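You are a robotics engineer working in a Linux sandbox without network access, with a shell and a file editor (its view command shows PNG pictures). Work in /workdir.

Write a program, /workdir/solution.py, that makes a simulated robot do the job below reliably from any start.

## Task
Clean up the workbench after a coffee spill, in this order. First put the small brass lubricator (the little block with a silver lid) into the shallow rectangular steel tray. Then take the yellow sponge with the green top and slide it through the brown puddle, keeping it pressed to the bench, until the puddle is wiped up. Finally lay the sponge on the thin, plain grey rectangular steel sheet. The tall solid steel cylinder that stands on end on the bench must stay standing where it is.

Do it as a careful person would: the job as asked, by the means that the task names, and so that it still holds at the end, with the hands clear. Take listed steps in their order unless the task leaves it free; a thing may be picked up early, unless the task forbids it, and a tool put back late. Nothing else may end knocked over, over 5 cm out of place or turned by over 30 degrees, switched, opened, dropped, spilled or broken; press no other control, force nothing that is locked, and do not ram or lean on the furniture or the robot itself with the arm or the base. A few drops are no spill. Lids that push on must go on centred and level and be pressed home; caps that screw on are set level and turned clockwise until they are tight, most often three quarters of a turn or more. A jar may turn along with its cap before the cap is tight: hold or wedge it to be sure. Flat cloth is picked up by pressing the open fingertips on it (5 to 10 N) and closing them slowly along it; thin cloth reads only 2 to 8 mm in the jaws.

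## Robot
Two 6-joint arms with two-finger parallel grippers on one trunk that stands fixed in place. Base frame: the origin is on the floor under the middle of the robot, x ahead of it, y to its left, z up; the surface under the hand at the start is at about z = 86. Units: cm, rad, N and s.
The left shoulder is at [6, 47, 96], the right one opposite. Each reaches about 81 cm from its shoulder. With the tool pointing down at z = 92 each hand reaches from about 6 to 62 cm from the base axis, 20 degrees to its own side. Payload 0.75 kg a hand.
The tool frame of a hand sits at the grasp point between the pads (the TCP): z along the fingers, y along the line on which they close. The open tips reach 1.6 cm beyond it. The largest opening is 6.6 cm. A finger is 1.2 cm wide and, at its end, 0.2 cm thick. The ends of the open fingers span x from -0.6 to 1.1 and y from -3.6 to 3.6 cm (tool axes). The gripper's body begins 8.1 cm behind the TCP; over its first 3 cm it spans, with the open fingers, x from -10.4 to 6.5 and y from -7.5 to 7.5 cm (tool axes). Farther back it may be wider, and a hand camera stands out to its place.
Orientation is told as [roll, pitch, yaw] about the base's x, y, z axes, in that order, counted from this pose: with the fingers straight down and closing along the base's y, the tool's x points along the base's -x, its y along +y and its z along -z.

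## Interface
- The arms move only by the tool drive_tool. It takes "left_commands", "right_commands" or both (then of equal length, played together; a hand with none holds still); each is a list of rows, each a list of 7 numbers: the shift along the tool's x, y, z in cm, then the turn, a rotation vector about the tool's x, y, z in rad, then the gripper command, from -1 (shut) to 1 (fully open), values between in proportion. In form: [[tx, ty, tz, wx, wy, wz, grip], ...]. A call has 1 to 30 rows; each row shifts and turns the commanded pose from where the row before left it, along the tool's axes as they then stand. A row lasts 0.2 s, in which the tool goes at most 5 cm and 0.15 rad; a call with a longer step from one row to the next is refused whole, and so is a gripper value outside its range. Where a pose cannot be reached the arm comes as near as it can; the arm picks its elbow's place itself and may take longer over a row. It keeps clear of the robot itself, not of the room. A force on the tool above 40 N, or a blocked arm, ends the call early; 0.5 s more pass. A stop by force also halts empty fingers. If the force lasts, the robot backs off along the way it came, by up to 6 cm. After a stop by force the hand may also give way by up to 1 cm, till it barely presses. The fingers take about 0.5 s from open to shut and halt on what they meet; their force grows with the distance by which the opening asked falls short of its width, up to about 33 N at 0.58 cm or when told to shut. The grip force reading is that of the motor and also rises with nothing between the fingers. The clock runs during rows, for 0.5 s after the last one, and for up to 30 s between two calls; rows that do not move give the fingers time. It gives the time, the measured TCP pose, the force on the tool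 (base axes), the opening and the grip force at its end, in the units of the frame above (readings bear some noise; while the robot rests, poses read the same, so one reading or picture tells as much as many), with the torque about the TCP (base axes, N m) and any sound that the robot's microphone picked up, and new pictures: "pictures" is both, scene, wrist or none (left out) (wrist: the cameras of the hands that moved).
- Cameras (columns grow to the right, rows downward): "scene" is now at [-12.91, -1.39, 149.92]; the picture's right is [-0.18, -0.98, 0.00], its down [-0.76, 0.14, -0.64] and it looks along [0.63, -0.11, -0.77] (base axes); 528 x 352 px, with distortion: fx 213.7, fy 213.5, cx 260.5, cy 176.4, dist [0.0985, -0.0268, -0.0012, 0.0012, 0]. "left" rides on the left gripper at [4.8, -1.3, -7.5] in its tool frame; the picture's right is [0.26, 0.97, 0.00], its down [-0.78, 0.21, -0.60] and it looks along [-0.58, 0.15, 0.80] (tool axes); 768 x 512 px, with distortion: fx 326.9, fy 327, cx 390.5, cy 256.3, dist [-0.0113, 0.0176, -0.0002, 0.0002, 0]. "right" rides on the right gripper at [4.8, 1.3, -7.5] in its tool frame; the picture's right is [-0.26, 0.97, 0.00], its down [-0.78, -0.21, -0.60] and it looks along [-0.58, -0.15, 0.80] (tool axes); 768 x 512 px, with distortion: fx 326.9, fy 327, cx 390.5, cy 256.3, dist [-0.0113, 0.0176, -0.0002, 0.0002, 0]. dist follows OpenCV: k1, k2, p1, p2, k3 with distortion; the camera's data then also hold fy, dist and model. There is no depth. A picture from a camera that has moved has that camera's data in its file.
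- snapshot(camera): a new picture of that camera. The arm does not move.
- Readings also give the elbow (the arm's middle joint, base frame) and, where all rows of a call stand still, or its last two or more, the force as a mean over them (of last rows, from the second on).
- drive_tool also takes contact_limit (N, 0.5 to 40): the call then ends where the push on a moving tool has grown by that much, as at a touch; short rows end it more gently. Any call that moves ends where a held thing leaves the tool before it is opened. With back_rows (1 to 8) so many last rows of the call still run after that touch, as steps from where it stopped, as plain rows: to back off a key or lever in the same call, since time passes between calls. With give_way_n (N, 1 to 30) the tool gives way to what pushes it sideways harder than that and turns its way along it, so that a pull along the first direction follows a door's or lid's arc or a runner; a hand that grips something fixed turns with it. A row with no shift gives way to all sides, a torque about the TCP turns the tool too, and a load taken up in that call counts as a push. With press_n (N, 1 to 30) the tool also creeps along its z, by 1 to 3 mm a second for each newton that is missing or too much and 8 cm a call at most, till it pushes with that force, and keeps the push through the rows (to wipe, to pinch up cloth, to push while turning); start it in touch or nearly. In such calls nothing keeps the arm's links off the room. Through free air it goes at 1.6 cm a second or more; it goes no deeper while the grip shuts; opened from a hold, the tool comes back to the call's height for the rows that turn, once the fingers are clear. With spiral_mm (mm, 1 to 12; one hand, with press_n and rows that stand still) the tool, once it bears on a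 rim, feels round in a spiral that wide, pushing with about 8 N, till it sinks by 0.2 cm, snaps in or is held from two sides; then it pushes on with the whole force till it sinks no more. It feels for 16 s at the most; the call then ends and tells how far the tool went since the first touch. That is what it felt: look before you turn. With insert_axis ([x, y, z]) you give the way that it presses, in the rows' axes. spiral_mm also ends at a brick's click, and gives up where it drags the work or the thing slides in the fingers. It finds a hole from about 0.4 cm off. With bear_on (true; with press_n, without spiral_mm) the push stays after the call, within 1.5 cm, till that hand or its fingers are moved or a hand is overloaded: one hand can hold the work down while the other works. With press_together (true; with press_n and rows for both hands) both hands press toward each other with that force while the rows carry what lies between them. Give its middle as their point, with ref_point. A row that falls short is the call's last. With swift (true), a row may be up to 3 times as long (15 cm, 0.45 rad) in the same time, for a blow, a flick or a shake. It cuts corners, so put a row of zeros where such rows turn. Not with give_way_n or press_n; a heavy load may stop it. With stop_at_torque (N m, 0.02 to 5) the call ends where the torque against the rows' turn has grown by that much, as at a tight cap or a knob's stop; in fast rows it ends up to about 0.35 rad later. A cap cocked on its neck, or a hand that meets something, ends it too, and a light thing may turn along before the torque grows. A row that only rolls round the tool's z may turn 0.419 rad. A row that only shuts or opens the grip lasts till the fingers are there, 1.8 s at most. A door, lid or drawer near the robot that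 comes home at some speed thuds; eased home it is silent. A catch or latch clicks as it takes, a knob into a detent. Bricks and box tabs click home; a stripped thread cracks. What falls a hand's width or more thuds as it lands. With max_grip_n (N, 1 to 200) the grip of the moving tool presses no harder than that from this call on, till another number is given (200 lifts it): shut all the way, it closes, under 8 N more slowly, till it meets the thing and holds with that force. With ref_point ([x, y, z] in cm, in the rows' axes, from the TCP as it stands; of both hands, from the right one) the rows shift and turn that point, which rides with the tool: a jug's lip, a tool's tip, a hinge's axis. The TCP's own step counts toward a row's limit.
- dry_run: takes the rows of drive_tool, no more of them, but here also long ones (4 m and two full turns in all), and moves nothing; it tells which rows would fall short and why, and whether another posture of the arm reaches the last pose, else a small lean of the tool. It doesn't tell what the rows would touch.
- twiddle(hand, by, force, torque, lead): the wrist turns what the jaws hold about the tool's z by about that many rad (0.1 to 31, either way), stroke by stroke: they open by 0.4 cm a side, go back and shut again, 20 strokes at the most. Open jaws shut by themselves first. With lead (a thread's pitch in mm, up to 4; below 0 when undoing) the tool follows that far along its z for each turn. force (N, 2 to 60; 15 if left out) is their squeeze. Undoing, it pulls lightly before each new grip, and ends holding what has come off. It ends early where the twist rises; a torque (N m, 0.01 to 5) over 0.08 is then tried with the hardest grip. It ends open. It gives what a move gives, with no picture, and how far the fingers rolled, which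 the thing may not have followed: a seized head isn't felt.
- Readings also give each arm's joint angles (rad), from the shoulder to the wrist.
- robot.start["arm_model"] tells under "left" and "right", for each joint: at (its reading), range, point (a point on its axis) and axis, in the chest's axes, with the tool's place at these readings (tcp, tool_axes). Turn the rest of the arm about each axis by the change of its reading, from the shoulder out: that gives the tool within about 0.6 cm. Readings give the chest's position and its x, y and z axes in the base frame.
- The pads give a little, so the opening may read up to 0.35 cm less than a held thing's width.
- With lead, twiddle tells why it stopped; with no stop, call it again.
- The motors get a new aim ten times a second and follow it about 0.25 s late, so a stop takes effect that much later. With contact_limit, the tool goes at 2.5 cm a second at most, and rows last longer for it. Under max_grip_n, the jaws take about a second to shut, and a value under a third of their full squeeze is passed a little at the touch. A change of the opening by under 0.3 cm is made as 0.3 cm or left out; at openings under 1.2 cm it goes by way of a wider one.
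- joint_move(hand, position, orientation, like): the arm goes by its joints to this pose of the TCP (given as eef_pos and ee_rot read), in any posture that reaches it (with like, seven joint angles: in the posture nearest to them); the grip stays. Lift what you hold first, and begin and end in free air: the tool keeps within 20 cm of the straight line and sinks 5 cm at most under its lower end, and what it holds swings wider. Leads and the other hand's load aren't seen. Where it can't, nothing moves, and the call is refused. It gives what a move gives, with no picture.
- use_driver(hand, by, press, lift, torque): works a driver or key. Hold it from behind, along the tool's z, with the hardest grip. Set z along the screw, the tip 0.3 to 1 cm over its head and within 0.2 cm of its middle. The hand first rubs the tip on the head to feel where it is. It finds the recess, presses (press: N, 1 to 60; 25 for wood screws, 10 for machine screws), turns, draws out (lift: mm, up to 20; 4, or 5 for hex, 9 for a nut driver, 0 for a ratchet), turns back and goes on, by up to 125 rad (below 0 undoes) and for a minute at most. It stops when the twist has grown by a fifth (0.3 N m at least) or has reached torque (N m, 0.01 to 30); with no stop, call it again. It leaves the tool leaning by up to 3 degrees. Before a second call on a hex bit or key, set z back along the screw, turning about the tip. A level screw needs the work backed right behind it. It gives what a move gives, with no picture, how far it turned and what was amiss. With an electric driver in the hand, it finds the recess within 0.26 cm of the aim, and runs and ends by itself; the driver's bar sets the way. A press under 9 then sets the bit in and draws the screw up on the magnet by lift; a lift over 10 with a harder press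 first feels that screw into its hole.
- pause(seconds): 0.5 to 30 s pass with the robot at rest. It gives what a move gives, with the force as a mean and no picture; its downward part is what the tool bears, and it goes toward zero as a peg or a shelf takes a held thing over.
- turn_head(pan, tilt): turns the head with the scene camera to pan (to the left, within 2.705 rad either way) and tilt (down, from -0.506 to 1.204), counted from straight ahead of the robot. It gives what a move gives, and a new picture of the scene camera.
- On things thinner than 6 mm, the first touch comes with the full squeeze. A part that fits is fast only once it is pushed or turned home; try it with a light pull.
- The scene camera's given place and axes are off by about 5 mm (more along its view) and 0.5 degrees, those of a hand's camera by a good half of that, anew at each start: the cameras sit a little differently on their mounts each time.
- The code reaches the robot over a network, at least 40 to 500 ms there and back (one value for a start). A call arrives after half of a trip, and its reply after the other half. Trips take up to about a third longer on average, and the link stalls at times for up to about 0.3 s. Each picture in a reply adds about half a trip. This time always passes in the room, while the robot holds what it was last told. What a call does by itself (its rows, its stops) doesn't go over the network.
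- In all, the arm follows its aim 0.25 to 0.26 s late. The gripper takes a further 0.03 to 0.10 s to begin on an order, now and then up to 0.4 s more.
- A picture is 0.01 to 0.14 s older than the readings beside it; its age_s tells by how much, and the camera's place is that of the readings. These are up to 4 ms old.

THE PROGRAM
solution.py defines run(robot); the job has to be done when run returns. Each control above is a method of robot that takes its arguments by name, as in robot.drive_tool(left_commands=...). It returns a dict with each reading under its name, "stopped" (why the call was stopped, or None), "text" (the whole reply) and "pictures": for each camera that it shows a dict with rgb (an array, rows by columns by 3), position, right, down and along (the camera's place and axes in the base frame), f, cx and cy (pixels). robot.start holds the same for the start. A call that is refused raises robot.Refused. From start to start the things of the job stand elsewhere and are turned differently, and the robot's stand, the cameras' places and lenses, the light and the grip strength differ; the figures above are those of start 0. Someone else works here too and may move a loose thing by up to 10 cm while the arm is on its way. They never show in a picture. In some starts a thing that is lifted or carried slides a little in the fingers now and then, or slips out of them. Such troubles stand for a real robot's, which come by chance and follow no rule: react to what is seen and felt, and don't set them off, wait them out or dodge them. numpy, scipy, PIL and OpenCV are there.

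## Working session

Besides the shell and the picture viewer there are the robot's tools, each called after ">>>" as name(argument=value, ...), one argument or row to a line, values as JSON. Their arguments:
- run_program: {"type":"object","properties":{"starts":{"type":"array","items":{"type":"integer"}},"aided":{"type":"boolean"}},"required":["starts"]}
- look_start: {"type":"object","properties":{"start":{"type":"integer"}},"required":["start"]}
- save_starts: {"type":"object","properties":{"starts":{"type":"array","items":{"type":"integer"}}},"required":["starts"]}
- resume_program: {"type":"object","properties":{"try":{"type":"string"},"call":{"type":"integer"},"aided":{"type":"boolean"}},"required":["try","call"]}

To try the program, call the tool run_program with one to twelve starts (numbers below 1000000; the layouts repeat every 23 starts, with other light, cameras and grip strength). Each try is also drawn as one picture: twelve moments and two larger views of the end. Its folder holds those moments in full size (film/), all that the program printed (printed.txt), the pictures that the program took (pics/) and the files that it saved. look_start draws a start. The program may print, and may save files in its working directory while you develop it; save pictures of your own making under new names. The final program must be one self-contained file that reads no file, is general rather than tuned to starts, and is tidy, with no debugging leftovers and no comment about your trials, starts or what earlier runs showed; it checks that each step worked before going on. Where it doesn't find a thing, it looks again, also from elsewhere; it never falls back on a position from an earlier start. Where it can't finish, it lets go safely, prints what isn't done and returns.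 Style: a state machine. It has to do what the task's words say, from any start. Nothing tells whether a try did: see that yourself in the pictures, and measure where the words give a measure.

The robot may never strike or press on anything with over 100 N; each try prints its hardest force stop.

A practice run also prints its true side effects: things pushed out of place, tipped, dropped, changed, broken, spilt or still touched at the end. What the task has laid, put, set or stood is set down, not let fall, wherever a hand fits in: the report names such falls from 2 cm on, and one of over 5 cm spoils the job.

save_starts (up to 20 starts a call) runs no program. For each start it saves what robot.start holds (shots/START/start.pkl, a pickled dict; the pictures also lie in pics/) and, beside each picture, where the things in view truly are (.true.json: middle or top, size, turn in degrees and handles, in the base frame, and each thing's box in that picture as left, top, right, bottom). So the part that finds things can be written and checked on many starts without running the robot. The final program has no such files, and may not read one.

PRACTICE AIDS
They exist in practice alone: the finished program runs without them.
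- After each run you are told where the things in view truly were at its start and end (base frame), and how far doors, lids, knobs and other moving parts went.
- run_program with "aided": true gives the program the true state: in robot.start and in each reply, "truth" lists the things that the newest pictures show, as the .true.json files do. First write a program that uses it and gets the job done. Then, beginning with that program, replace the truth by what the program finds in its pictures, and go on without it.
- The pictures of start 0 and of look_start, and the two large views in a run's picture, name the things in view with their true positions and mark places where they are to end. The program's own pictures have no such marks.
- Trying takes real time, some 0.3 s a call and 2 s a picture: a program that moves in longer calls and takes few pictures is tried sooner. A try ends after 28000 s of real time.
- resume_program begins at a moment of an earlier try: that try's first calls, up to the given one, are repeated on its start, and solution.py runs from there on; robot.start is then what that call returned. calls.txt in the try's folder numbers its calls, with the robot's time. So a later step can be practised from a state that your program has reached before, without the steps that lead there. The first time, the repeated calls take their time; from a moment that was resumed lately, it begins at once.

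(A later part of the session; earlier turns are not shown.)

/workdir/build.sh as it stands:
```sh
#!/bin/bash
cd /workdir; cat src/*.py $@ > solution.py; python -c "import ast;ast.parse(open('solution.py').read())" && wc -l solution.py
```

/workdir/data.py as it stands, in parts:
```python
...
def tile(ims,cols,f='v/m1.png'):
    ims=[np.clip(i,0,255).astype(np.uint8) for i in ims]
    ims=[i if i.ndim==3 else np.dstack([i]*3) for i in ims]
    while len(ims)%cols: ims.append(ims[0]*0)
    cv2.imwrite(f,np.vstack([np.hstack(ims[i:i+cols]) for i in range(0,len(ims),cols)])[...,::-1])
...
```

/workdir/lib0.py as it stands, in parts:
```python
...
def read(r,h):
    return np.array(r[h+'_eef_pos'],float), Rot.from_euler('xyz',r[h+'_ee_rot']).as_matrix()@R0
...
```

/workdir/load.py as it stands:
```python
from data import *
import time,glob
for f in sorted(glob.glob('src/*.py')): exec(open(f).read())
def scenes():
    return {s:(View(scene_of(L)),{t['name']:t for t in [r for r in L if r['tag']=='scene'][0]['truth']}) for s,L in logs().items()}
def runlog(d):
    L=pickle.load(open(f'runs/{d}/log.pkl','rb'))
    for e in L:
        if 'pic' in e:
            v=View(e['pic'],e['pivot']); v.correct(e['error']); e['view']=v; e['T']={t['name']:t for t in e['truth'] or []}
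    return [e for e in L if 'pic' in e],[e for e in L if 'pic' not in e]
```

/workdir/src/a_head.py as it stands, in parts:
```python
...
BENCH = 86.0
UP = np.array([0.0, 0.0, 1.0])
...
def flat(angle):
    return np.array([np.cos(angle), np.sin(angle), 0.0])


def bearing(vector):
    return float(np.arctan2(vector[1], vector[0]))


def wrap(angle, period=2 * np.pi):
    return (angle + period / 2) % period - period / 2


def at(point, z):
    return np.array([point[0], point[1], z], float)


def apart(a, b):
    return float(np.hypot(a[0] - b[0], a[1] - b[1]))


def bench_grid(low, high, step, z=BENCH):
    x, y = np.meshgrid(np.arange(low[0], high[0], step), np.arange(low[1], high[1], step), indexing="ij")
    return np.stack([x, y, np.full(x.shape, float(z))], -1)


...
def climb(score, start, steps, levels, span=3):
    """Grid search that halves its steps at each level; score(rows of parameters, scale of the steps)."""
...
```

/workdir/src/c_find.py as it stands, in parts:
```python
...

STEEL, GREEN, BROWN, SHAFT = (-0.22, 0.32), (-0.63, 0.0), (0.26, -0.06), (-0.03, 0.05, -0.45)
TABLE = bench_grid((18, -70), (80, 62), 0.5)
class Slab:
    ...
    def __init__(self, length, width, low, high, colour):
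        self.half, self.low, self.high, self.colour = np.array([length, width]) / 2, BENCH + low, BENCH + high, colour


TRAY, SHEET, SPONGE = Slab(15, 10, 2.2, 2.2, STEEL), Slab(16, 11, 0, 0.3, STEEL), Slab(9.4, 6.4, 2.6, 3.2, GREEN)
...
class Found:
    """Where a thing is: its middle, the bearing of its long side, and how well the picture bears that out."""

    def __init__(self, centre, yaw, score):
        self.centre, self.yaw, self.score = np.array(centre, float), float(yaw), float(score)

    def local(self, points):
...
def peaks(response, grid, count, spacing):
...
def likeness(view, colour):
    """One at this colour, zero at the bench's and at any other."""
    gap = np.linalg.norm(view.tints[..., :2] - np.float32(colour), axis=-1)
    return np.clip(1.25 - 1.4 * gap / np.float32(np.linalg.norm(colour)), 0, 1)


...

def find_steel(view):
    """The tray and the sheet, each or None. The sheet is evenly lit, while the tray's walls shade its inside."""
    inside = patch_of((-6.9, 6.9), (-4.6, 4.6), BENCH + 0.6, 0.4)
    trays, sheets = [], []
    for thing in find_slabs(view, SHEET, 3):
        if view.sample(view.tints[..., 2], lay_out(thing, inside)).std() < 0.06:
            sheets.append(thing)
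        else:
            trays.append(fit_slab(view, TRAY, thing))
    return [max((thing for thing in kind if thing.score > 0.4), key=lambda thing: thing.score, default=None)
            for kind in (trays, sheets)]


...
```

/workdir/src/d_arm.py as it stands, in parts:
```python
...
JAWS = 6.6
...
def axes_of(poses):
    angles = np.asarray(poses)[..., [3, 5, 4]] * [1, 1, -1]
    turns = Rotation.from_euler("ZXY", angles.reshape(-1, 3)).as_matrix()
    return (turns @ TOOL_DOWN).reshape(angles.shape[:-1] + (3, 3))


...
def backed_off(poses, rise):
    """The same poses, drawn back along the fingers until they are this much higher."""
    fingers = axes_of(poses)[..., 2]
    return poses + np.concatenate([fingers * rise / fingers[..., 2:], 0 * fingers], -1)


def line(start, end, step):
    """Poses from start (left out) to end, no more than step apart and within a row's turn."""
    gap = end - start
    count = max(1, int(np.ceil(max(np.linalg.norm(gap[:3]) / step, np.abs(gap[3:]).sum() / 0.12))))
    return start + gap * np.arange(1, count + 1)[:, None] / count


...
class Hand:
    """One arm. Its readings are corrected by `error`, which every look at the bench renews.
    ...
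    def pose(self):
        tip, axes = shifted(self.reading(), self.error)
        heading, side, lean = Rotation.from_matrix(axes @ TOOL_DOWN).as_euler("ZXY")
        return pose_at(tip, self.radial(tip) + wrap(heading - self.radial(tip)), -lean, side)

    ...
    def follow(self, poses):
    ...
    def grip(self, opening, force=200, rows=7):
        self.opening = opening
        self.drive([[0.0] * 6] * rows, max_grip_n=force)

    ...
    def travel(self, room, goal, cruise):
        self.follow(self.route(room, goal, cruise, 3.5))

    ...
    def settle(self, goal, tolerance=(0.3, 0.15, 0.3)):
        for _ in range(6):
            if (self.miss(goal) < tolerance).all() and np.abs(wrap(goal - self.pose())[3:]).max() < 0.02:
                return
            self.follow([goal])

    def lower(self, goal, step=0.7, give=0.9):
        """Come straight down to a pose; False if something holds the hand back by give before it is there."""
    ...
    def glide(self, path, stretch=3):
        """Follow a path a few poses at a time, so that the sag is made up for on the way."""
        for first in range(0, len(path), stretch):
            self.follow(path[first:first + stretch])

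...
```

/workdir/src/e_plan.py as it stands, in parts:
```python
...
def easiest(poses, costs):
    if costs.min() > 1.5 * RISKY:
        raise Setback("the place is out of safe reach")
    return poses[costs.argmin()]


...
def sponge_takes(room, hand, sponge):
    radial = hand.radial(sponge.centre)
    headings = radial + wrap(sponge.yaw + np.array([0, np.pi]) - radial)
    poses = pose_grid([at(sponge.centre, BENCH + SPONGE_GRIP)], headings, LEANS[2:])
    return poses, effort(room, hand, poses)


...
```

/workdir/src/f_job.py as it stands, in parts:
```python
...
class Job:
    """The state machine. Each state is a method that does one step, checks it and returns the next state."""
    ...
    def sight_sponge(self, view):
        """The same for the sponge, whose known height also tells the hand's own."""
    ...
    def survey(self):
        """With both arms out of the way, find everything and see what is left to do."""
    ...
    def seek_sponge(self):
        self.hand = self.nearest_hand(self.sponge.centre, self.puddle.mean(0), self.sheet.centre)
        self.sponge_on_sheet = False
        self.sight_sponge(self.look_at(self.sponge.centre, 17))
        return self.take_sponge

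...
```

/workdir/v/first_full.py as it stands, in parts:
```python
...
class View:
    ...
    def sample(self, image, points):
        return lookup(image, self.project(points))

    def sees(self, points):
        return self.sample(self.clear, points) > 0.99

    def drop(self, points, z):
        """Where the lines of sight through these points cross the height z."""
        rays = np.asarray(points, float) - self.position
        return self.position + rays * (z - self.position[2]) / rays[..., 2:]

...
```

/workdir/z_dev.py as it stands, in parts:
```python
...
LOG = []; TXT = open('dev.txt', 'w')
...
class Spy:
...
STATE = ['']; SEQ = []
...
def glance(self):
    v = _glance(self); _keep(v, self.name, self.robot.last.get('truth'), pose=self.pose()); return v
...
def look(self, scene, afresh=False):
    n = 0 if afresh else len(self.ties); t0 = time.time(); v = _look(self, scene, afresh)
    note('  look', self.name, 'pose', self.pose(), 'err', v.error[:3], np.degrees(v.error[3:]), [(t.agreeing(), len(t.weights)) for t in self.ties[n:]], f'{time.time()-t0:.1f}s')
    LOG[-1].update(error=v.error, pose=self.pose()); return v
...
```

>>> run_program(
  starts=[54],
  aided=true,
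)

```text
start 54: the program ran to its end; ended at 314 s after 266 calls; force stops 0; side effects: sponge was laid on the spill, not wiped over it; picture: runs/020_start54/film.png
truly, at the start (base frame, cm): brass lubricator middle [34.8, -4.4, 87.5], turned 23.0 degrees; steel parts tray middle [45.1, -29.0, 87.1], turned -127.0 degrees; sponge middle [41.9, 22.0, 87.6]; steel tender panel middle [55.0, 14.0, 86.1], turned -90.0 degrees; steel billet middle [58.9, -35.4, 93.0], turned 89.0 degrees; 15 mm spanner middle [52.0, -4.5, 86.4], turned -88.0 degrees; new change gear middle [65.0, -10.0, 86.6], turned -90.0 degrees; sanding block middle [55.5, 29.5, 87.5], turned -2.0 degrees; top tool chest drawer middle [41.6, -29.0, 66.5], slid to 0.0 (shut 0.0, open 37.5)
truly, at the end (base frame, cm): brass lubricator middle [34.8, -4.4, 87.5], turned 23.0 degrees; steel parts tray middle [45.1, -29.0, 87.1], turned -127.0 degrees; sponge middle [40.9, 22.5, 87.6]; steel tender panel middle [55.0, 14.0, 86.1], turned -90.0 degrees; steel billet middle [58.9, -35.4, 93.0], turned 89.0 degrees; sanding block middle [55.5, 29.5, 87.5], turned -2.0 degrees; bronze bush middle [63.0, 38.0, 88.2], slid to 0.0 (shut 0.0, open 1.3); gear with a started bush middle [63.0, 38.0, 87.0], turned -90.0 degrees; sooty clack valve middle [68.4, 21.2, 87.8], turned -60.0 degrees; oily eccentric middle [68.0, 12.0, 86.8], turned -40.0 degrees; 15 mm spanner middle [52.0, -4.5, 86.4], turned -88.0 degrees; gear with a started bush middle [63.0, 47.0, 87.0], turned -90.0 degrees; cleaning fluid bottle middle [75.0, 29.5, 91.5], turned -80.0 degrees; cleaning fluid cap middle [75.0, 29.5, 96.6], turned -80.0 degrees; hammer middle [51.5, 66.0, 87.6], turned -88.0 degrees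; bath timer middle [75.8, 15.5, 91.2], turned to 0.0 degrees (shut 0.0, open 180.0)
truly, parts that move: top tool chest drawer slides from 0 (shut) to 375 (open) mm: 0 at the start, 0 to 0 on the way, 0 at the end; bronze bush slides from 0 (shut) to 13 (open) mm: 0 at the start, 0 to 0 on the way, 0 at the end; spoke's cross strip turns from 0 (shut) to 360 (open) degrees: 0 at the start, 0 to 0 on the way, 0 at the end; mesh rig crank turns from 0 (shut) to 360 (open) degrees: 0 at the start, 0 to 0 on the way, 0 at the end; bath timer turns from 0 (shut) to 180 (open) degrees: 0 at the start, 0 to 0 on the way, 0 at the end
```

```bash
cd /workdir && cat runs/020_start54/exp.txt
```

```text
 0 4.8 2.2 2.6 200: down[2.3 w4.8 g1 F11 c1.5 t3.4] shut[2.2 w2.5 g3 F12 c1.5 t3.4] up[4.0 w2.7 g0 F-4 c1.6 t3.2] up[5.8 w2.7 g0 F-7 c1.6 t3.2] open[3.0 w4.8 g0 F5 c1.6 t3.2] clear[6.1 w4.8 g0 F-8 c1.6 t3.2] 
 0 4.8 1.7 2.6 200: down[1.8 w4.8 g1 F12 c1.5 t3.4] STOP shut[2.0 w2.7 g3 F4 c1.5 t3.4] STOP up[3.4 w2.6 g0 F-0 c1.6 t3.2] up[5.3 w2.6 g0 F-9 c1.6 t3.2] open[3.0 w4.7 g0 F7 c1.6 t3.2] clear[6.0 w4.8 g0 F-8 c1.6 t3.2] 
 0 4.8 1.7 1.5 200: down[1.8 w4.8 g1 F17 c1.5 t3.4] shut[1.8 w1.6 g7 F17 c1.5 t3.5] STOP up[3.2 w1.4 g1 F0 c1.6 t3.3] up[5.2 w1.4 g0 F-8 c1.6 t3.2] open[3.0 w4.7 g0 F8 c1.6 t3.2] clear[6.0 w4.8 g0 F-9 c1.6 t3.2] 
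 1.57 6.6 2.0 3.5 200: down[2.0 w6.6 g0 F15 c1.4 t3.2] STOP shut[2.2 w3.6 g5 F3 c1.5 t3.4] STOP STOP up[3.5 w3.4 g0 F-9 c1.6 t3.2] up[5.5 w3.4 g0 F-8 c1.6 t3.2] open[3.0 w6.5 g0 F6 c1.6 t3.2] clear[6.0 w6.6 g0 F-9 c1.6 t3.2] 
 1.57 6.6 1.6 2.5 200: down[1.8 w6.6 g0 F18 c1.4 t3.2] STOP shut[2.1 w2.3 g6 F5 c1.6 t3.6] STOP up[3.3 w2.4 g0 F-8 c1.7 t3.4] up[5.2 w2.3 g0 F-7 c1.6 t3.2] open[3.1 w6.5 g0 F4 c1.6 t3.2] clear[5.9 w6.6 g0 F-9 c1.6 t3.2] 
 1.57 5.0 1.6 1.5 200: down[1.8 w5.0 g0 F17 c1.4 t3.2] STOP shut[2.1 w1.6 g7 F8 c1.6 t3.8] STOP up[3.3 w1.4 g0 F-7 c1.6 t3.2] up[5.2 w1.4 g0 F-7 c1.6 t3.2] open[2.9 w4.9 g0 F6 c1.6 t3.2] clear[5.9 w5.0 g0 F-9 c1.6 t3.2] 
 0 4.0 1.5 0 9: down[1.6 w4.0 g0 F17 c1.5 t3.6] shut[1.6 w1.6 g8 F18 c1.5 t3.6] up[2.9 w0.0 g2 F-5 c1.6 t3.3] STOP up[4.5 w0.0 g1 F-1 c1.6 t3.2] open[3.0 w3.9 g0 F3 c1.6 t3.3] clear[5.8 w4.0 g0 F-8 c1.6 t3.2] 
 1.57 6.6 1.5 0 9: down[1.6 w6.6 g0 F20 c1.3 t3.2] shut[1.6 w3.9 g7 F18 c1.4 t3.1] up[2.9 w2.2 g3 F-4 c1.7 t3.6] STOP up[4.6 w0.0 g11 F1 c1.6 t3.2] open[2.9 w6.5 g0 F8 c1.6 t3.2] clear[5.9 w6.6 g0 F-8 c1.6 t3.2] 
```

View /workdir/runs/020_start54/mont.png

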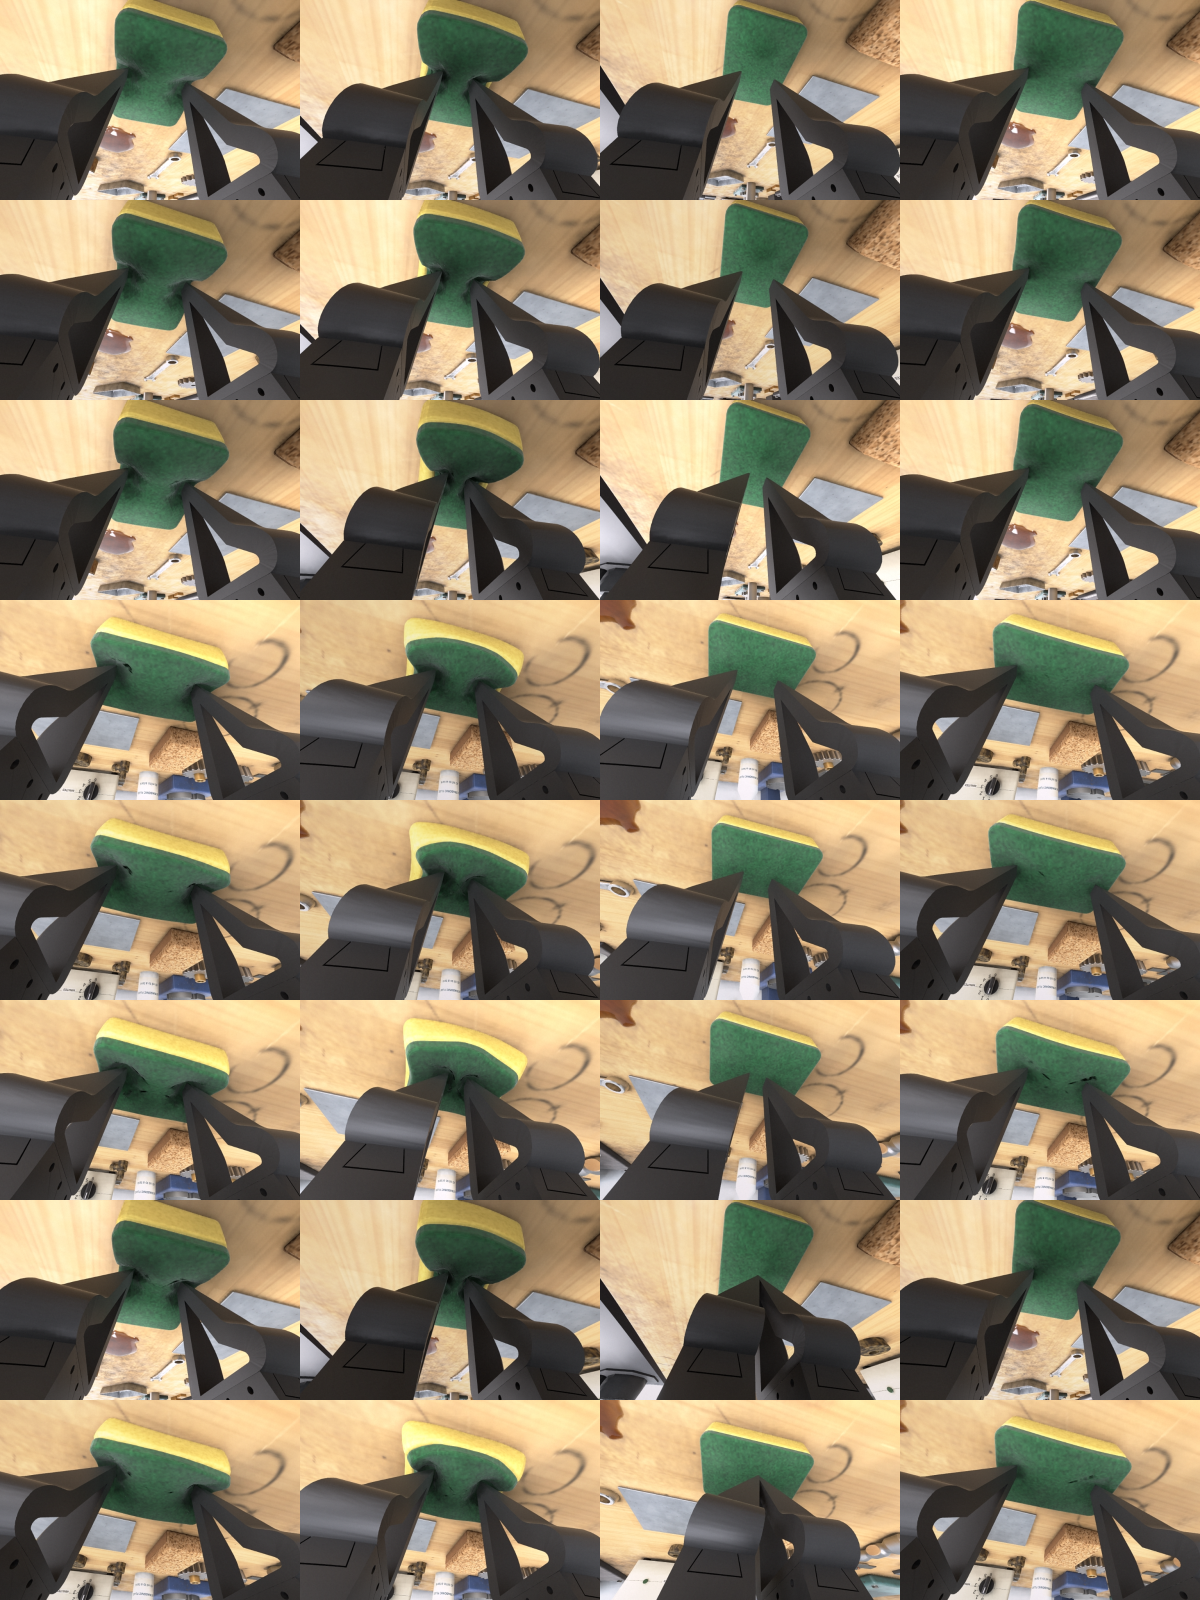

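```bash
cd /workdir
cat > e_scoop.py <<'E'

def scooping(pose, way, tilt, push):
    result = pose + [0, 0, 0, 0, 0, way * tilt]
    level, tilted = axes_of(pose)[:, 1], axes_of(result)[:, 1]
    result[:3] += way * (JAWS / 2 * (tilted - level) + push * level)
    return result
def run(robot):
    robot = Spy(robot); job = Job(robot); out = open('exp.txt', 'w'); rng = np.random.default_rng(int(robot.start['left_eef_pos'][0] * 100))
    _d = Hand.drive
    def tolerant(self, *a, **k):
        try: _d(self, *a, **k)
        except Setback as e:
            if 'left the tool' not in str(e): raise
            print('STOP', end=' ', file=out)
    Hand.drive = tolerant
    def show(tag):
        h.glance(); t = [t for t in robot.last.get('truth', []) if t['name'] == 'sponge'][0]
        print(f"{tag} {h.pose()[2]-86:.1f}:{t['centre'][2]-86:.1f}/{t['top_z']-86:.1f}", end=' ', file=out, flush=True)
    try:
        job.block_in_tray = True; job.survey(); job.seek_sponge(); h = job.hand
        for rise in (9, 3.5):
            goal = easiest(*sponge_takes(job.room, h, job.sponge))
            h.travel(job.room, backed_off(goal, rise), BENCH + 4.3); h.settle(backed_off(goal, rise)); job.sight_sponge(h.look(job.scene))
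        for trial in range(16):
            STATE[0] = f'{trial}'; way = 1 if trial % 2 else -1; off, dz = rng.uniform(-.25, .25), rng.uniform(-.25, .25)
            def target():
                g = goal.copy(); g[:3] = at(job.sponge.centre, BENCH + 0.9); g[3] += wrap(job.sponge.yaw - g[3], np.pi); return g
            h.settle(backed_off(target(), 3.6)); job.sight_sponge(h.glance())
            g = target(); side = flat(g[3] + np.pi / 2); g[:3] += off * side
            print(f'\n{way:+d} {off:+.2f} {dz:+.2f}', end=' ', file=out)
            rim = backed_off(g, 1.7 + dz); first = scooping(rim, way, 0.26, -0.5)
            h.follow(line(h.pose(), first + [0, 0, 1.5, 0, 0, 0], 2)); h.settle(first + [0, 0, 1.5, 0, 0, 0])
            h.follow([first + [0, 0, 0.7, 0, 0, 0]]); h.follow([first])
            h.glide(np.array([scooping(rim, way, 0.26 * (1 - k), -0.5 + 1.1 * k) for k in np.linspace(0, 1, 9)[1:]]), 4); show('rim')
            g = scooping(g, way, 0, 0.55); h.lower(g); show('down')
            if trial % 4 > 1:
                h.grip(0, 8); print(f'w{h.width:.1f}', end=' ', file=out); h.rise(g[2] + 3.5); show('up'); print(f'w{h.width:.1f}', end=' ', file=out)
                h.lower(g); h.grip(JAWS)
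            p = h.pose(); rim = backed_off(p, BENCH + 2.5 - p[2])
            h.glide(line(p, rim, 0.6), 1); show('rim')
            if trial % 8 < 6:
                h.glide(np.array([scooping(rim, way, 0.26 * k, 0.5 * k) for k in np.linspace(0, 1, 7)[1:]]), 6); show('tilt')
                h.follow([scooping(rim, way, 0.26, -0.2)]); h.follow([scooping(rim, way, 0.26, -0.2) + [0, 0, 1.5, 0, 0, 0]]); show('out')
            else:
                h.glide(line(rim, backed_off(rim, 2), 0.6), 1); show('plain')
    except Exception: traceback.print_exc(file=out)
    pickle.dump(LOG, open('log.pkl', 'wb'))
E
./build.sh z_dev.py e_scoop.py
```

```text
1289 solution.py
```

>>> run_program(
  starts=[1,54],
  aided=true,
)

```text
start 1: the program ran to its end; ended at 68 s after 54 calls; force stops 0; side effects: sponge was laid on the spill, not wiped over it; picture: runs/021_start1/film.png
truly, at the start (base frame, cm): brass lubricator middle [30.2, -11.0, 87.5], turned -165.0 degrees; steel parts tray middle [45.4, -21.7, 87.1], turned -177.0 degrees; sponge middle [33.7, 17.5, 87.6]; steel tender panel middle [51.1, 16.1, 86.1], turned -176.0 degrees; steel billet middle [45.1, -44.6, 93.0], turned -54.0 degrees; 15 mm spanner middle [52.0, -4.5, 86.4], turned -88.0 degrees; sanding block middle [55.5, 29.5, 87.5], turned -2.0 degrees
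truly, at the end (base frame, cm): brass lubricator middle [30.2, -11.0, 87.5], turned -165.0 degrees; steel parts tray middle [45.4, -21.7, 87.1], turned -177.0 degrees; sponge middle [33.2, 17.2, 89.3]; steel tender panel middle [51.1, 16.1, 86.1], turned -176.0 degrees; steel billet middle [45.1, -44.6, 93.0], turned -54.0 degrees; sanding block middle [55.5, 29.5, 87.5], turned -2.0 degrees; 15 mm spanner middle [52.0, -4.5, 86.4], turned -88.0 degrees; oily eccentric middle [68.0, 12.0, 86.8], turned -40.0 degrees; sooty clack valve middle [68.4, 21.3, 87.8], turned -60.0 degrees; mesh rig crank middle [61.0, -44.1, 90.0], turned to 0.0 degrees (shut 0.0, open 360.0); bronze bush middle [63.0, 38.0, 88.2], slid to 0.0 (shut 0.0, open 1.3); gear with a started bush middle [63.0, 38.0, 87.0], turned -90.0 degrees; new change gear middle [65.0, -10.0, 86.6], turned -90.0 degrees; bath timer middle [75.8, 15.5, 91.2], turned to 0.0 degrees (shut 0.0, open 180.0); bronze bush middle [63.0, 47.0, 88.2], slid to 0.0 (shut 0.0, open 1.3); gear with a started bush middle [63.0, 47.0, 87.0], turned -90.0 degrees
truly, parts that move: bronze bush slides from 0 (shut) to 13 (open) mm: 0 at the start, 0 to 0 on the way, 0 at the end; spoke's cross strip turns from 0 (shut) to 360 (open) degrees: 0 at the start, 0 to 0 on the way, 0 at the end; mesh rig crank turns from 0 (shut) to 360 (open) degrees: 0 at the start, 0 to 0 on the way, 0 at the end; bath timer turns from 0 (shut) to 180 (open) degrees: 0 at the start, 0 to 0 on the way, 0 at the end

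start 54: the program ran to its end; ended at 159 s after 167 calls; force stops 0; side effects: none; picture: runs/021_start54/film.png
truly, at the start (base frame, cm): brass lubricator middle [34.8, -4.4, 87.5], turned 23.0 degrees; steel parts tray middle [45.1, -29.0, 87.1], turned -127.0 degrees; sponge middle [41.9, 22.0, 87.6]; steel tender panel middle [55.0, 14.0, 86.1], turned -90.0 degrees; steel billet middle [58.9, -35.4, 93.0], turned 89.0 degrees; 15 mm spanner middle [52.0, -4.5, 86.4], turned -88.0 degrees; new change gear middle [65.0, -10.0, 86.6], turned -90.0 degrees; sanding block middle [55.5, 29.5, 87.5], turned -2.0 degrees; top tool chest drawer middle [41.6, -29.0, 66.5], slid to 0.0 (shut 0.0, open 37.5)
truly, at the end (base frame, cm): brass lubricator middle [34.8, -4.4, 87.5], turned 23.0 degrees; steel parts tray middle [45.1, -29.0, 87.1], turned -127.0 degrees; sponge middle [46.0, 22.4, 89.3]; steel tender panel middle [55.0, 14.0, 86.1], turned -90.0 degrees; steel billet middle [58.9, -35.4, 93.0], turned 89.0 degrees; sanding block middle [55.5, 29.5, 87.5], turned -2.0 degrees; gear with a started bush middle [63.0, 38.0, 87.0], turned -90.0 degrees; sooty clack valve middle [68.4, 21.2, 87.8], turned -60.0 degrees; oily eccentric middle [68.0, 12.0, 86.8], turned -40.0 degrees; bronze bush middle [63.0, 47.0, 88.2], slid to 0.0 (shut 0.0, open 1.3); gear with a started bush middle [63.0, 47.0, 87.0], turned -90.0 degrees; 15 mm spanner middle [52.0, -4.5, 86.4], turned -88.0 degrees; cleaning fluid bottle middle [75.0, 29.5, 91.5], turned -80.0 degrees; cleaning fluid cap middle [75.0, 29.5, 96.6], turned -80.0 degrees; bath timer middle [75.8, 15.5, 91.2], turned to 0.0 degrees (shut 0.0, open 180.0); hammer middle [51.5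, 66.0, 87.6], turned -88.0 degrees
truly, parts that move: top tool chest drawer slides from 0 (shut) to 375 (open) mm: 0 at the start, 0 to 0 on the way, 0 at the end; bronze bush slides from 0 (shut) to 13 (open) mm: 0 at the start, 0 to 0 on the way, 0 at the end; spoke's cross strip turns from 0 (shut) to 360 (open) degrees: 0 at the start, 0 to 0 on the way, 0 at the end; mesh rig crank turns from 0 (shut) to 360 (open) degrees: 0 at the start, 0 to 0 on the way, 0 at the end; bath timer turns from 0 (shut) to 180 (open) degrees: 0 at the start, 0 to 0 on the way, 0 at the end
```

```bash
cd /workdir && for s in 1 54; do cat runs/021_start$s/exp.txt; echo; done
```

```text
-1 +0.10 -0.02 rim 2.6:1.6/3.2 down 0.9:1.6/3.2 rim 2.4:1.6/3.2 tilt 3.4:1.6/3.2 out 4.8:1.6/3.2 
+1 -0.03 +0.12 rim 2.8:2.2/4.6 down 0.7:3.3/6.5 rim 2.5:3.3/6.5 tilt 3.6:3.3/6.5 out 4.7:3.3/6.5 Traceback (most recent call last):
  File "solution.py", line 1270, in run
    h.settle(backed_off(target(), 3.6)); job.sight_sponge(h.glance())
                                         ~~~~~~~~~~~~~~~~^^^^^^^^^^^^
  File "solution.py", line 995, in sight_sponge
    raise Setback("the sponge is gone")
<run_path>.Setback: the sponge is gone


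-1 -0.20 +0.14 rim 2.8:1.8/3.5 down 0.9:1.6/3.2 rim 2.6:1.6/3.2 tilt 3.6:1.6/3.2 out 4.5:1.6/3.2 
+1 +0.19 +0.21 rim 2.9:1.6/3.2 down 0.9:1.6/3.2 rim 2.5:1.6/3.2 tilt 3.5:2.3/4.5 out 4.8:3.3/6.0 
-1 -0.13 +0.01 rim 2.6:1.6/3.2 down 1.0:1.7/3.9 w4.3 up 4.2:3.0/6.1 w1.9 rim 2.2:1.7/3.5 tilt 3.4:1.6/3.3 out 4.3:1.6/3.2 
+1 +0.07 +0.25 rim 2.9:1.6/3.2 down 0.9:1.6/3.2 w5.1 up 4.3:5.2/6.8 w4.9 rim 2.5:1.7/3.3 tilt 3.4:2.2/4.5 out 4.7:3.0/6.0 
-1 -0.10 -0.17 rim 2.6:2.1/4.2 down 0.9:1.6/3.2 rim 2.4:1.6/3.2 tilt 3.7:1.6/3.2 out 4.6:1.6/3.2 
+1 -0.25 -0.21 rim 2.5:2.1/4.4 down 1.0:2.6/5.7 rim 2.5:3.3/6.5 tilt 3.4:3.3/6.5 out 4.8:3.3/6.5 Traceback (most recent call last):
  File "solution.py", line 1270, in run
    h.settle(backed_off(target(), 3.6)); job.sight_sponge(h.glance())
                                         ~~~~~~~~~~~~~~~~^^^^^^^^^^^^
  File "solution.py", line 995, in sight_sponge
    raise Setback("the sponge is gone")
<run_path>.Setback: the sponge is gone
```

```bash
cd /workdir && python - <<'E'
from data import *
L=[e for e in pickle.load(open('runs/021_start54/log.pkl','rb')) if 'pic' in e and e['state'] in('1','2','4','5')]
print(len(L),[e['state'] for e in L])
ims=[]
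for i in (1,3,4,5,7,8,9,14,21):
    im=np.ascontiguousarray(L[i]['pic']['rgb'][:380,130:642]); cv2.putText(im,f"{i} trial {L[i]['state']} side {L[i]['pose'][5]:.2f}",(3,370),0,.7,(255,0,0),2); ims.append(im)
tile(ims,3)
E
```

```text
25 ['1', '1', '1', '1', '1', '1', '2', '2', '2', '2', '2', '2', '2', '4', '4', '4', '4', '4', '4', '5', '5', '5', '5', '5', '5']
```

View /workdir/v/m1.png

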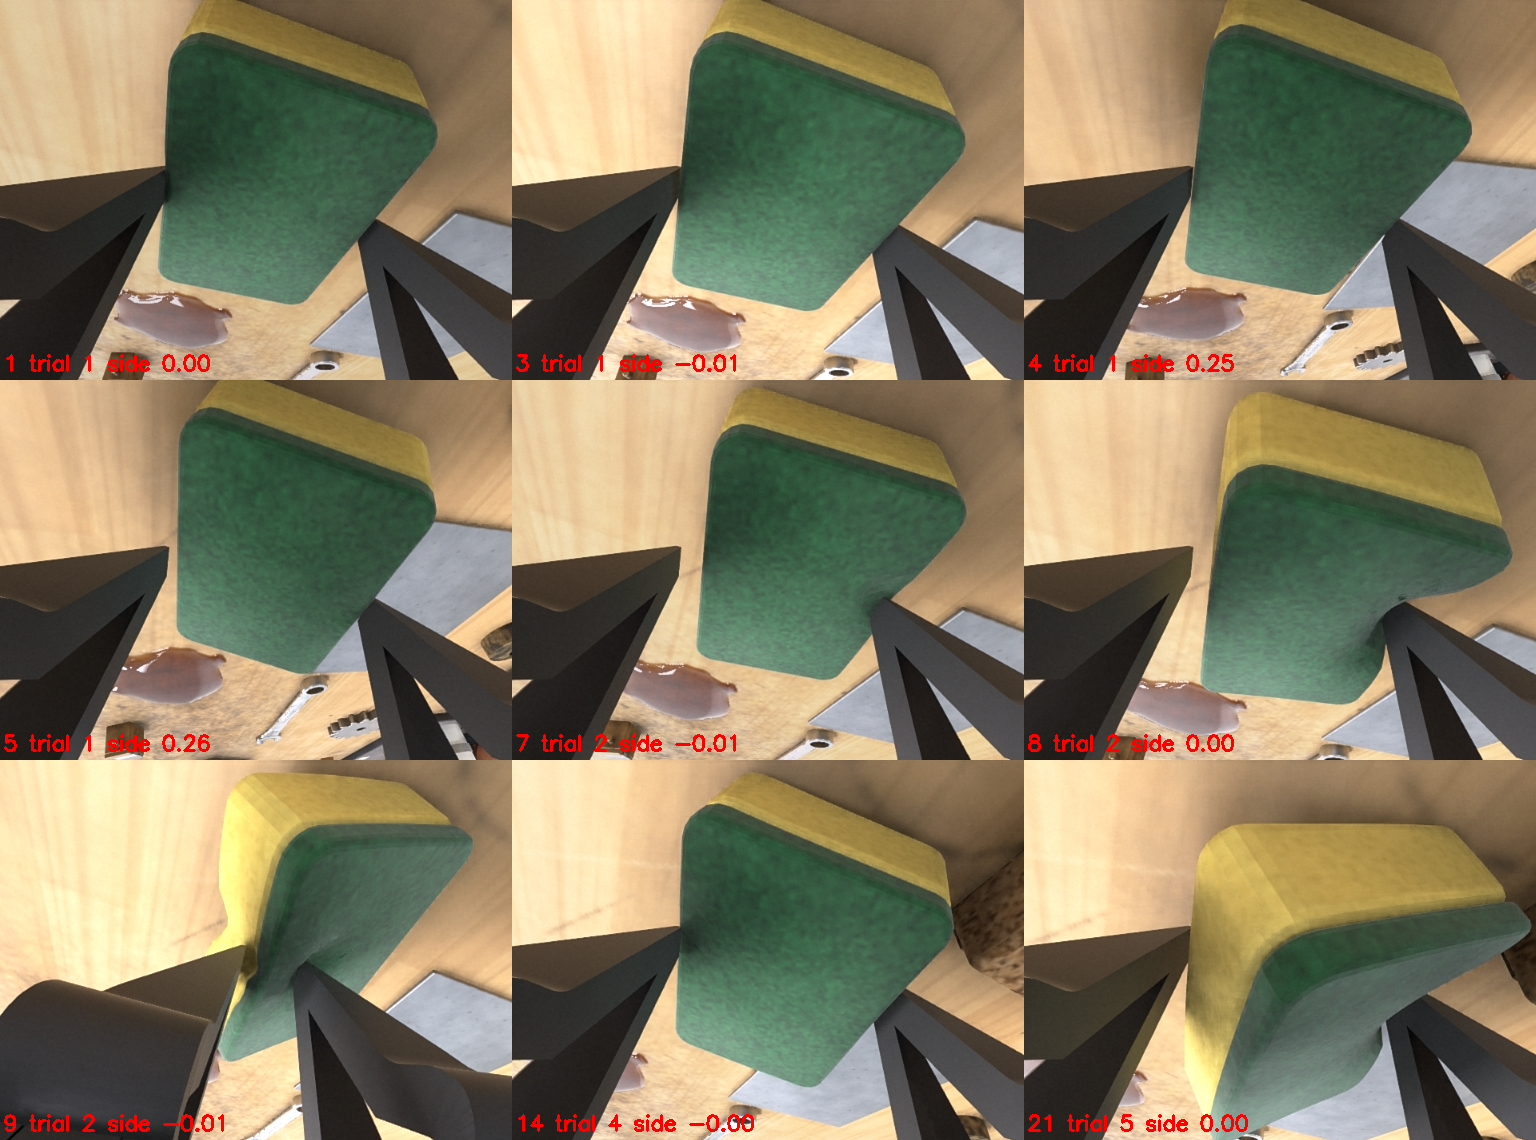

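```bash
cd /workdir
cat > t32.py <<'E'
from load import *
import sys
# colour of yellow in tints
for d in ('013_start48','013_start51','013_start54','013_start56','013_start59','013_start58'):
    L,_=runlog(d)
    for i,e in enumerate(L):
        t=e['T'].get('sponge')
        if t and abs(t['top_z']-t['centre'][2]-3.25)<.15 and t['centre'][2]<89.7:
            v=e['view']; c=np.array(t['centre']); print(d,i,e['kind'],e['state'],c,v.sample(v.tints,(c+[0,0,3.2])[None]),round(v.height))
E
python t32.py
```

```text
013_start48 14 scene survey [57.5  8.1 89.5] [[-0.24 -0.2  -0.14]] 64
013_start51 10 scene survey [51.1 21.9 89.5] [[-0.1  -0.25  0.31]] 64
013_start51 11 scene survey [51.1 21.9 89.5] [[-0.09 -0.29  0.33]] 65
013_start51 12 scene survey [51.1 21.9 89.5] [[-0.11 -0.22  0.25]] 65
013_start51 13 scene survey [51.1 21.9 89.5] [[-0.11 -0.24  0.29]] 63
013_start51 14 left survey [51.1 21.9 89.5] [[-0.08 -0.3   0.34]] 28
013_start51 15 left survey [51.1 21.9 89.5] [[0. 0. 0.]] 28
013_start51 16 right survey [51.1 21.9 89.5] [[-0.21  0.33 -1.39]] 28
013_start51 17 left survey [51.1 21.9 89.5] [[-0.07 -0.33  0.34]] 28
013_start51 18 left survey [51.1 21.9 89.5] [[0. 0. 0.]] 28
013_start51 19 right survey [51.1 21.9 89.5] [[-0.11 -0.23  0.35]] 28
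013_start54 11 scene survey [54.1 14.3 89.5] [[-0.09 -0.24  0.26]] 64
013_start56 11 scene survey [54.8  9.8 89.5] [[-0.11 -0.21  0.16]] 64
013_start56 12 scene survey [54.8  9.8 89.5] [[-0.13 -0.25  0.01]] 65
013_start56 13 scene survey [54.8  9.8 89.5] [[-0.1  -0.23  0.23]] 65
013_start56 14 scene survey [54.8  9.8 89.5] [[-0.12 -0.19  0.2 ]] 63
013_start56 15 left survey [54.8  9.8 89.5] [[-0.13 -0.22  0.24]] 28
013_start56 16 left survey [54.8  9.8 89.5] [[-0.08 -0.29  0.29]] 28
013_start56 17 right survey [54.8  9.8 89.5] [[-0.11 -0.2   0.13]] 29
013_start56 18 left survey [54.8  9.8 89.5] [[-0.09 -0.28  0.31]] 28
013_start56 19 left survey [54.8  9.8 89.5] [[-0.08 -0.31  0.26]] 28
013_start56 20 right survey [54.8  9.8 89.5] [[-0.09  0.17 -1.07]] 29
013_start59 10 scene survey [38.   7.1 89.2] [[-0.09 -0.29  0.32]] 64
013_start59 11 scene survey [38.   7.1 89.2] [[-0.09 -0.29  0.31]] 65
013_start59 12 scene survey [38.   7.1 89.2] [[-0.08 -0.28  0.34]] 65
013_start59 13 scene survey [38.   7.1 89.2] [[-0.13 -0.25  0.31]] 63
013_start59 14 left survey [38.   7.1 89.2] [[-0.12 -0.31  0.29]] 27
013_start59 15 left survey [38.   7.1 89.2] [[-0.08 -0.32  0.28]] 28
013_start59 16 right survey [38.   7.1 89.2] [[-0.12 -0.19  0.1 ]] 28
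013_start59 17 left survey [38.   7.1 89.2] [[-0.12 -0.29  0.39]] 28
013_start59 18 left survey [38.   7.1 89.2] [[0. 0. 0.]] 28
013_start59 19 right survey [38.   7.1 89.2] [[-0.14 -0.31  0.39]] 28
```

```bash
cd /workdir && python - <<'E'
s=open('src/c_find.py').read()
s=s.replace('''STEEL, GREEN, BROWN, SHAFT = (-0.22, 0.32), (-0.63, 0.0), (0.26, -0.06), (-0.03, 0.05, -0.45)''','''STEEL, GREEN, YELLOW, SHAFT = (-0.22, 0.32), (-0.63, 0.0), (-0.11, -0.27), (-0.03, 0.05, -0.45)''')
s=s.replace('''    def __init__(self, centre, yaw, score):
        self.centre, self.yaw, self.score = np.array(centre, float), float(yaw), float(score)
''','''    def __init__(self, centre, yaw, score, face="top"):
        self.centre, self.yaw, self.score, self.face = np.array(centre, float), float(yaw), float(score), face
''')
s=s.replace('''def find_steel(view):''','''def find_sponge(view):
    """The sponge, with the face that is up. On its side, its green face looks to the right of its yaw."""
    green, yellow = (likeness(view, colour) * view.clear for colour in (GREEN, YELLOW))
    grid, half = TABLE + 2.5 * UP, np.array([*SPONGE.half, 1.6])
    fits = []
    for spot, value, _ in peaks(cv2.blur(view.sample(green + yellow, grid), (13, 13)), grid, 2, 12):
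        probes = bench_grid(spot[:2] - 11, spot[:2] + 11, 0.45, spot[2])
        probes = probes[view.sees(probes)]
        greens, yellows = view.sample(green, probes), view.sample(yellow, probes)

        def overlap(rows, _, roll, height):
            axes = Rotation.from_euler("ZX", np.c_[rows[:, 2], np.full(len(rows), roll)]).as_matrix()
            eye = (view.position - np.c_[rows[:, :2], np.full(len(rows), height)])[:, None] @ axes
            rays = (probes - view.position) @ axes + 1e-9
            enter, leave = (-eye - np.sign(rays) * half) / rays, (-eye + np.sign(rays) * half) / rays
            enter = enter.max(-1)
            hit = enter < leave.min(-1)
            shared = (hit * np.where(eye[..., 2] + enter * rays[..., 2] > 1.0, greens, yellows)).sum(1)
            return shared / (hit.sum(1) + (greens + yellows).sum() - shared)

        for face, roll, height in (("top", 0, 1.6), ("side", np.pi / 2, 3.2), ("bottom", np.pi, 1.6)) * (value > 0.3):
            score = functools.partial(overlap, roll=roll, height=BENCH + height)
            rows = np.array([[*view.drop(spot, BENCH + height)[:2], yaw] for yaw in np.arange(24) * np.pi / 12])
            best, top = climb(score, rows[score(rows, 1).argmax()], np.array([0.6, 0.6, 0.12]), 3, span=2)
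            fits.append(Found(at(best, BENCH + 2 * height), best[2], top, face))
    return max((fit for fit in fits if fit.score > 0.0), key=lambda fit: fit.score, default=None)


def find_steel(view):''')
open('src/c_find.py','w').write(s)
E
cat > t32.py <<'E'
from load import *
import sys
def rep(tag,v,t):
    t0=time.time(); f=find_sponge(v); hh=t['top_z']-t['centre'][2]
    c=np.array(t['corners']); e=max([c[(i+1)%4]-c[i] for i in range(4)],key=lambda x:np.hypot(*x[:2]))
    print(tag,'true h %.1f'%hh, f and (f.face,round(f.score,2),round(apart(f.centre,t['centre']),1),round(np.degrees(wrap(f.yaw-bearing(e),np.pi)))),'%.1fs'%(time.time()-t0))
for s,(v,T) in scenes().items(): rep(s,v,T['sponge'])
for d in ('013_start48','013_start51','013_start54','013_start56','013_start59','013_start19'):
    L,_=runlog(d)
    for i,e in enumerate(L):
        t=e['T'].get('sponge')
        if t and e['state'] in('survey','seek_sponge') and i>4 and e['kind']!='right': rep((d[9:],i,e['kind']),e['view'],t)
E
python t32.py
```

```text
0 true h 1.6 ('top', 0.74, 0.6, -1) 0.8s
1 true h 1.6 ('top', 0.79, 0.9, -2) 0.7s
2 true h 1.6 ('top', 0.73, 1.3, 3) 0.7s
3 true h 1.6 ('top', 0.76, 0.7, 1) 0.7s
4 true h 1.6 ('top', 0.71, 1.2, 1) 0.7s
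5 true h 1.6 ('top', 0.76, 0.3, 4) 0.7s
6 true h 1.6 ('top', 0.78, 1.7, 1) 0.8s
7 true h 1.6 ('top', 0.73, 0.6, -2) 0.7s
8 true h 1.6 ('top', 0.72, 1.7, 1) 0.8s
9 true h 1.6 ('top', 0.76, 0.2, 4) 0.7s
10 true h 1.6 ('top', 0.68, 0.4, 8) 0.7s
11 true h 1.6 ('top', 0.75, 0.6, 0) 0.7s
12 true h 1.6 ('top', 0.71, 1.0, -1) 0.7s
13 true h 1.6 ('top', 0.73, 0.8, 2) 0.7s
14 true h 1.6 ('top', 0.76, 1.3, 0) 0.7s
15 true h 1.6 ('top', 0.75, 0.7, 2) 0.7s
16 true h 1.6 ('top', 0.72, 0.7, 1) 0.7s
17 true h 1.6 ('top', 0.78, 0.6, 1) 0.7s
18 true h 1.6 ('top', 0.72, 0.3, -1) 0.7s
19 true h 1.6 ('top', 0.68, 0.2, -2) 0.7s
20 true h 1.6 ('top', 0.77, 0.5, -2) 0.7s
21 true h 1.6 ('top', 0.71, 0.9, 2) 0.7s
22 true h 1.6 ('top', 0.72, 0.9, 2) 0.7s
('48', 9, 'scene') true h 1.6 ('top', 0.72, 1.3, 1) 0.7s
('48', 10, 'left') true h 1.6 ('top', 0.86, 1.4, -1) 0.3s
('48', 14, 'scene') true h 3.3 ('side', 0.67, 1.3, -3) 0.7s
('51', 6, 'scene') true h 1.6 ('top', 0.78, 0.4, 2) 0.7s
('51', 7, 'left') true h 1.6 ('top', 0.89, 0.5, -1) 0.3s
('51', 10, 'scene') true h 3.3 ('side', 0.65, 0.9, 2) 0.7s
('51', 11, 'scene') true h 3.3 ('side', 0.63, 1.3, 0) 0.6s
('51', 12, 'scene') true h 3.3 ('side', 0.67, 0.8, 2) 0.7s
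('51', 13, 'scene') true h 3.3 ('side', 0.64, 0.4, 0) 0.7s
('51', 14, 'left') true h 3.3 ('side', 0.65, 1.3, -2) 0.3s
('51', 15, 'left') true h 3.3 None 0.0s
('51', 17, 'left') true h 3.3 ('side', 0.53, 2.6, 0) 0.3s
('51', 18, 'left') true h 3.3 ('side', 0.39, 2.2, 21) 0.2s
('54', 6, 'scene') true h 1.6 ('top', 0.74, 0.2, -3) 0.7s
('54', 7, 'left') true h 1.6 ('top', 0.87, 0.2, 0) 0.3s
('54', 11, 'scene') true h 3.3 ('side', 0.7, 0.3, -1) 0.7s
('56', 6, 'scene') true h 1.6 ('top', 0.73, 0.2, -1) 0.7s
('56', 7, 'left') true h 1.6 ('top', 0.88, 0.3, 0) 0.3s
('56', 11, 'scene') true h 3.3 ('side', 0.67, 0.4, -3) 0.7s
('56', 12, 'scene') true h 3.3 ('side', 0.67, 0.3, 1) 0.7s
('56', 13, 'scene') true h 3.3 ('side', 0.67, 0.8, 1) 0.7s
('56', 14, 'scene') true h 3.3 ('side', 0.68, 0.4, -1) 0.7s
('56', 15, 'left') true h 3.3 ('side', 0.59, 2.1, -43) 0.7s
('56', 16, 'left') true h 3.3 ('side', 0.52, 1.9, 6) 0.3s
('56', 18, 'left') true h 3.3 ('side', 0.69, 0.3, 1) 0.3s
('56', 19, 'left') true h 3.3 ('side', 0.55, 0.3, 9) 0.4s
('59', 6, 'scene') true h 1.6 ('top', 0.71, 0.4, -1) 0.7s
('59', 7, 'left') true h 1.6 ('top', 0.91, 0.4, -1) 0.6s
('59', 10, 'scene') true h 3.3 ('bottom', 0.71, 1.5, -3) 0.7s
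('59', 11, 'scene') true h 3.3 ('side', 0.72, 1.0, -3) 0.7s
('59', 12, 'scene') true h 3.3 ('side', 0.71, 0.7, -3) 0.7s
('59', 13, 'scene') true h 3.3 ('side', 0.71, 0.6, -3) 0.7s
('59', 14, 'left') true h 3.3 ('side', 0.68, 0.4, 1) 0.3s
('59', 15, 'left') true h 3.3 ('side', 0.75, 0.6, 1) 0.3s
('59', 17, 'left') true h 3.3 ('side', 0.58, 1.7, -4) 0.2s
('59', 18, 'left') true h 3.3 ('side', 0.27, 3.0, 25) 0.2s
('19', 6, 'scene') true h 1.6 ('top', 0.67, 0.2, -2) 0.7s
('19', 7, 'left') true h 1.6 ('top', 0.86, 0.1, -1) 0.3s
('19', 10, 'scene') true h 1.6 ('bottom', 0.66, 0.3, 3) 0.7s
('19', 11, 'scene') true h 1.6 ('bottom', 0.7, 0.1, 3) 0.7s
('19', 12, 'scene') true h 1.6 ('bottom', 0.75, 0.2, -3) 0.7s
('19', 13, 'scene') true h 1.6 None 0.0s
('19', 14, 'left') true h 1.6 ('bottom', 0.79, 0.6, -3) 0.3s
('19', 15, 'left') true h 1.6 ('bottom', 0.6, 1.9, -5) 0.3s
('19', 17, 'left') true h 1.6 ('bottom', 0.76, 0.5, -3) 0.4s
('19', 18, 'left') true h 1.6 ('bottom', 0.59, 1.3, -3) 0.3s
```

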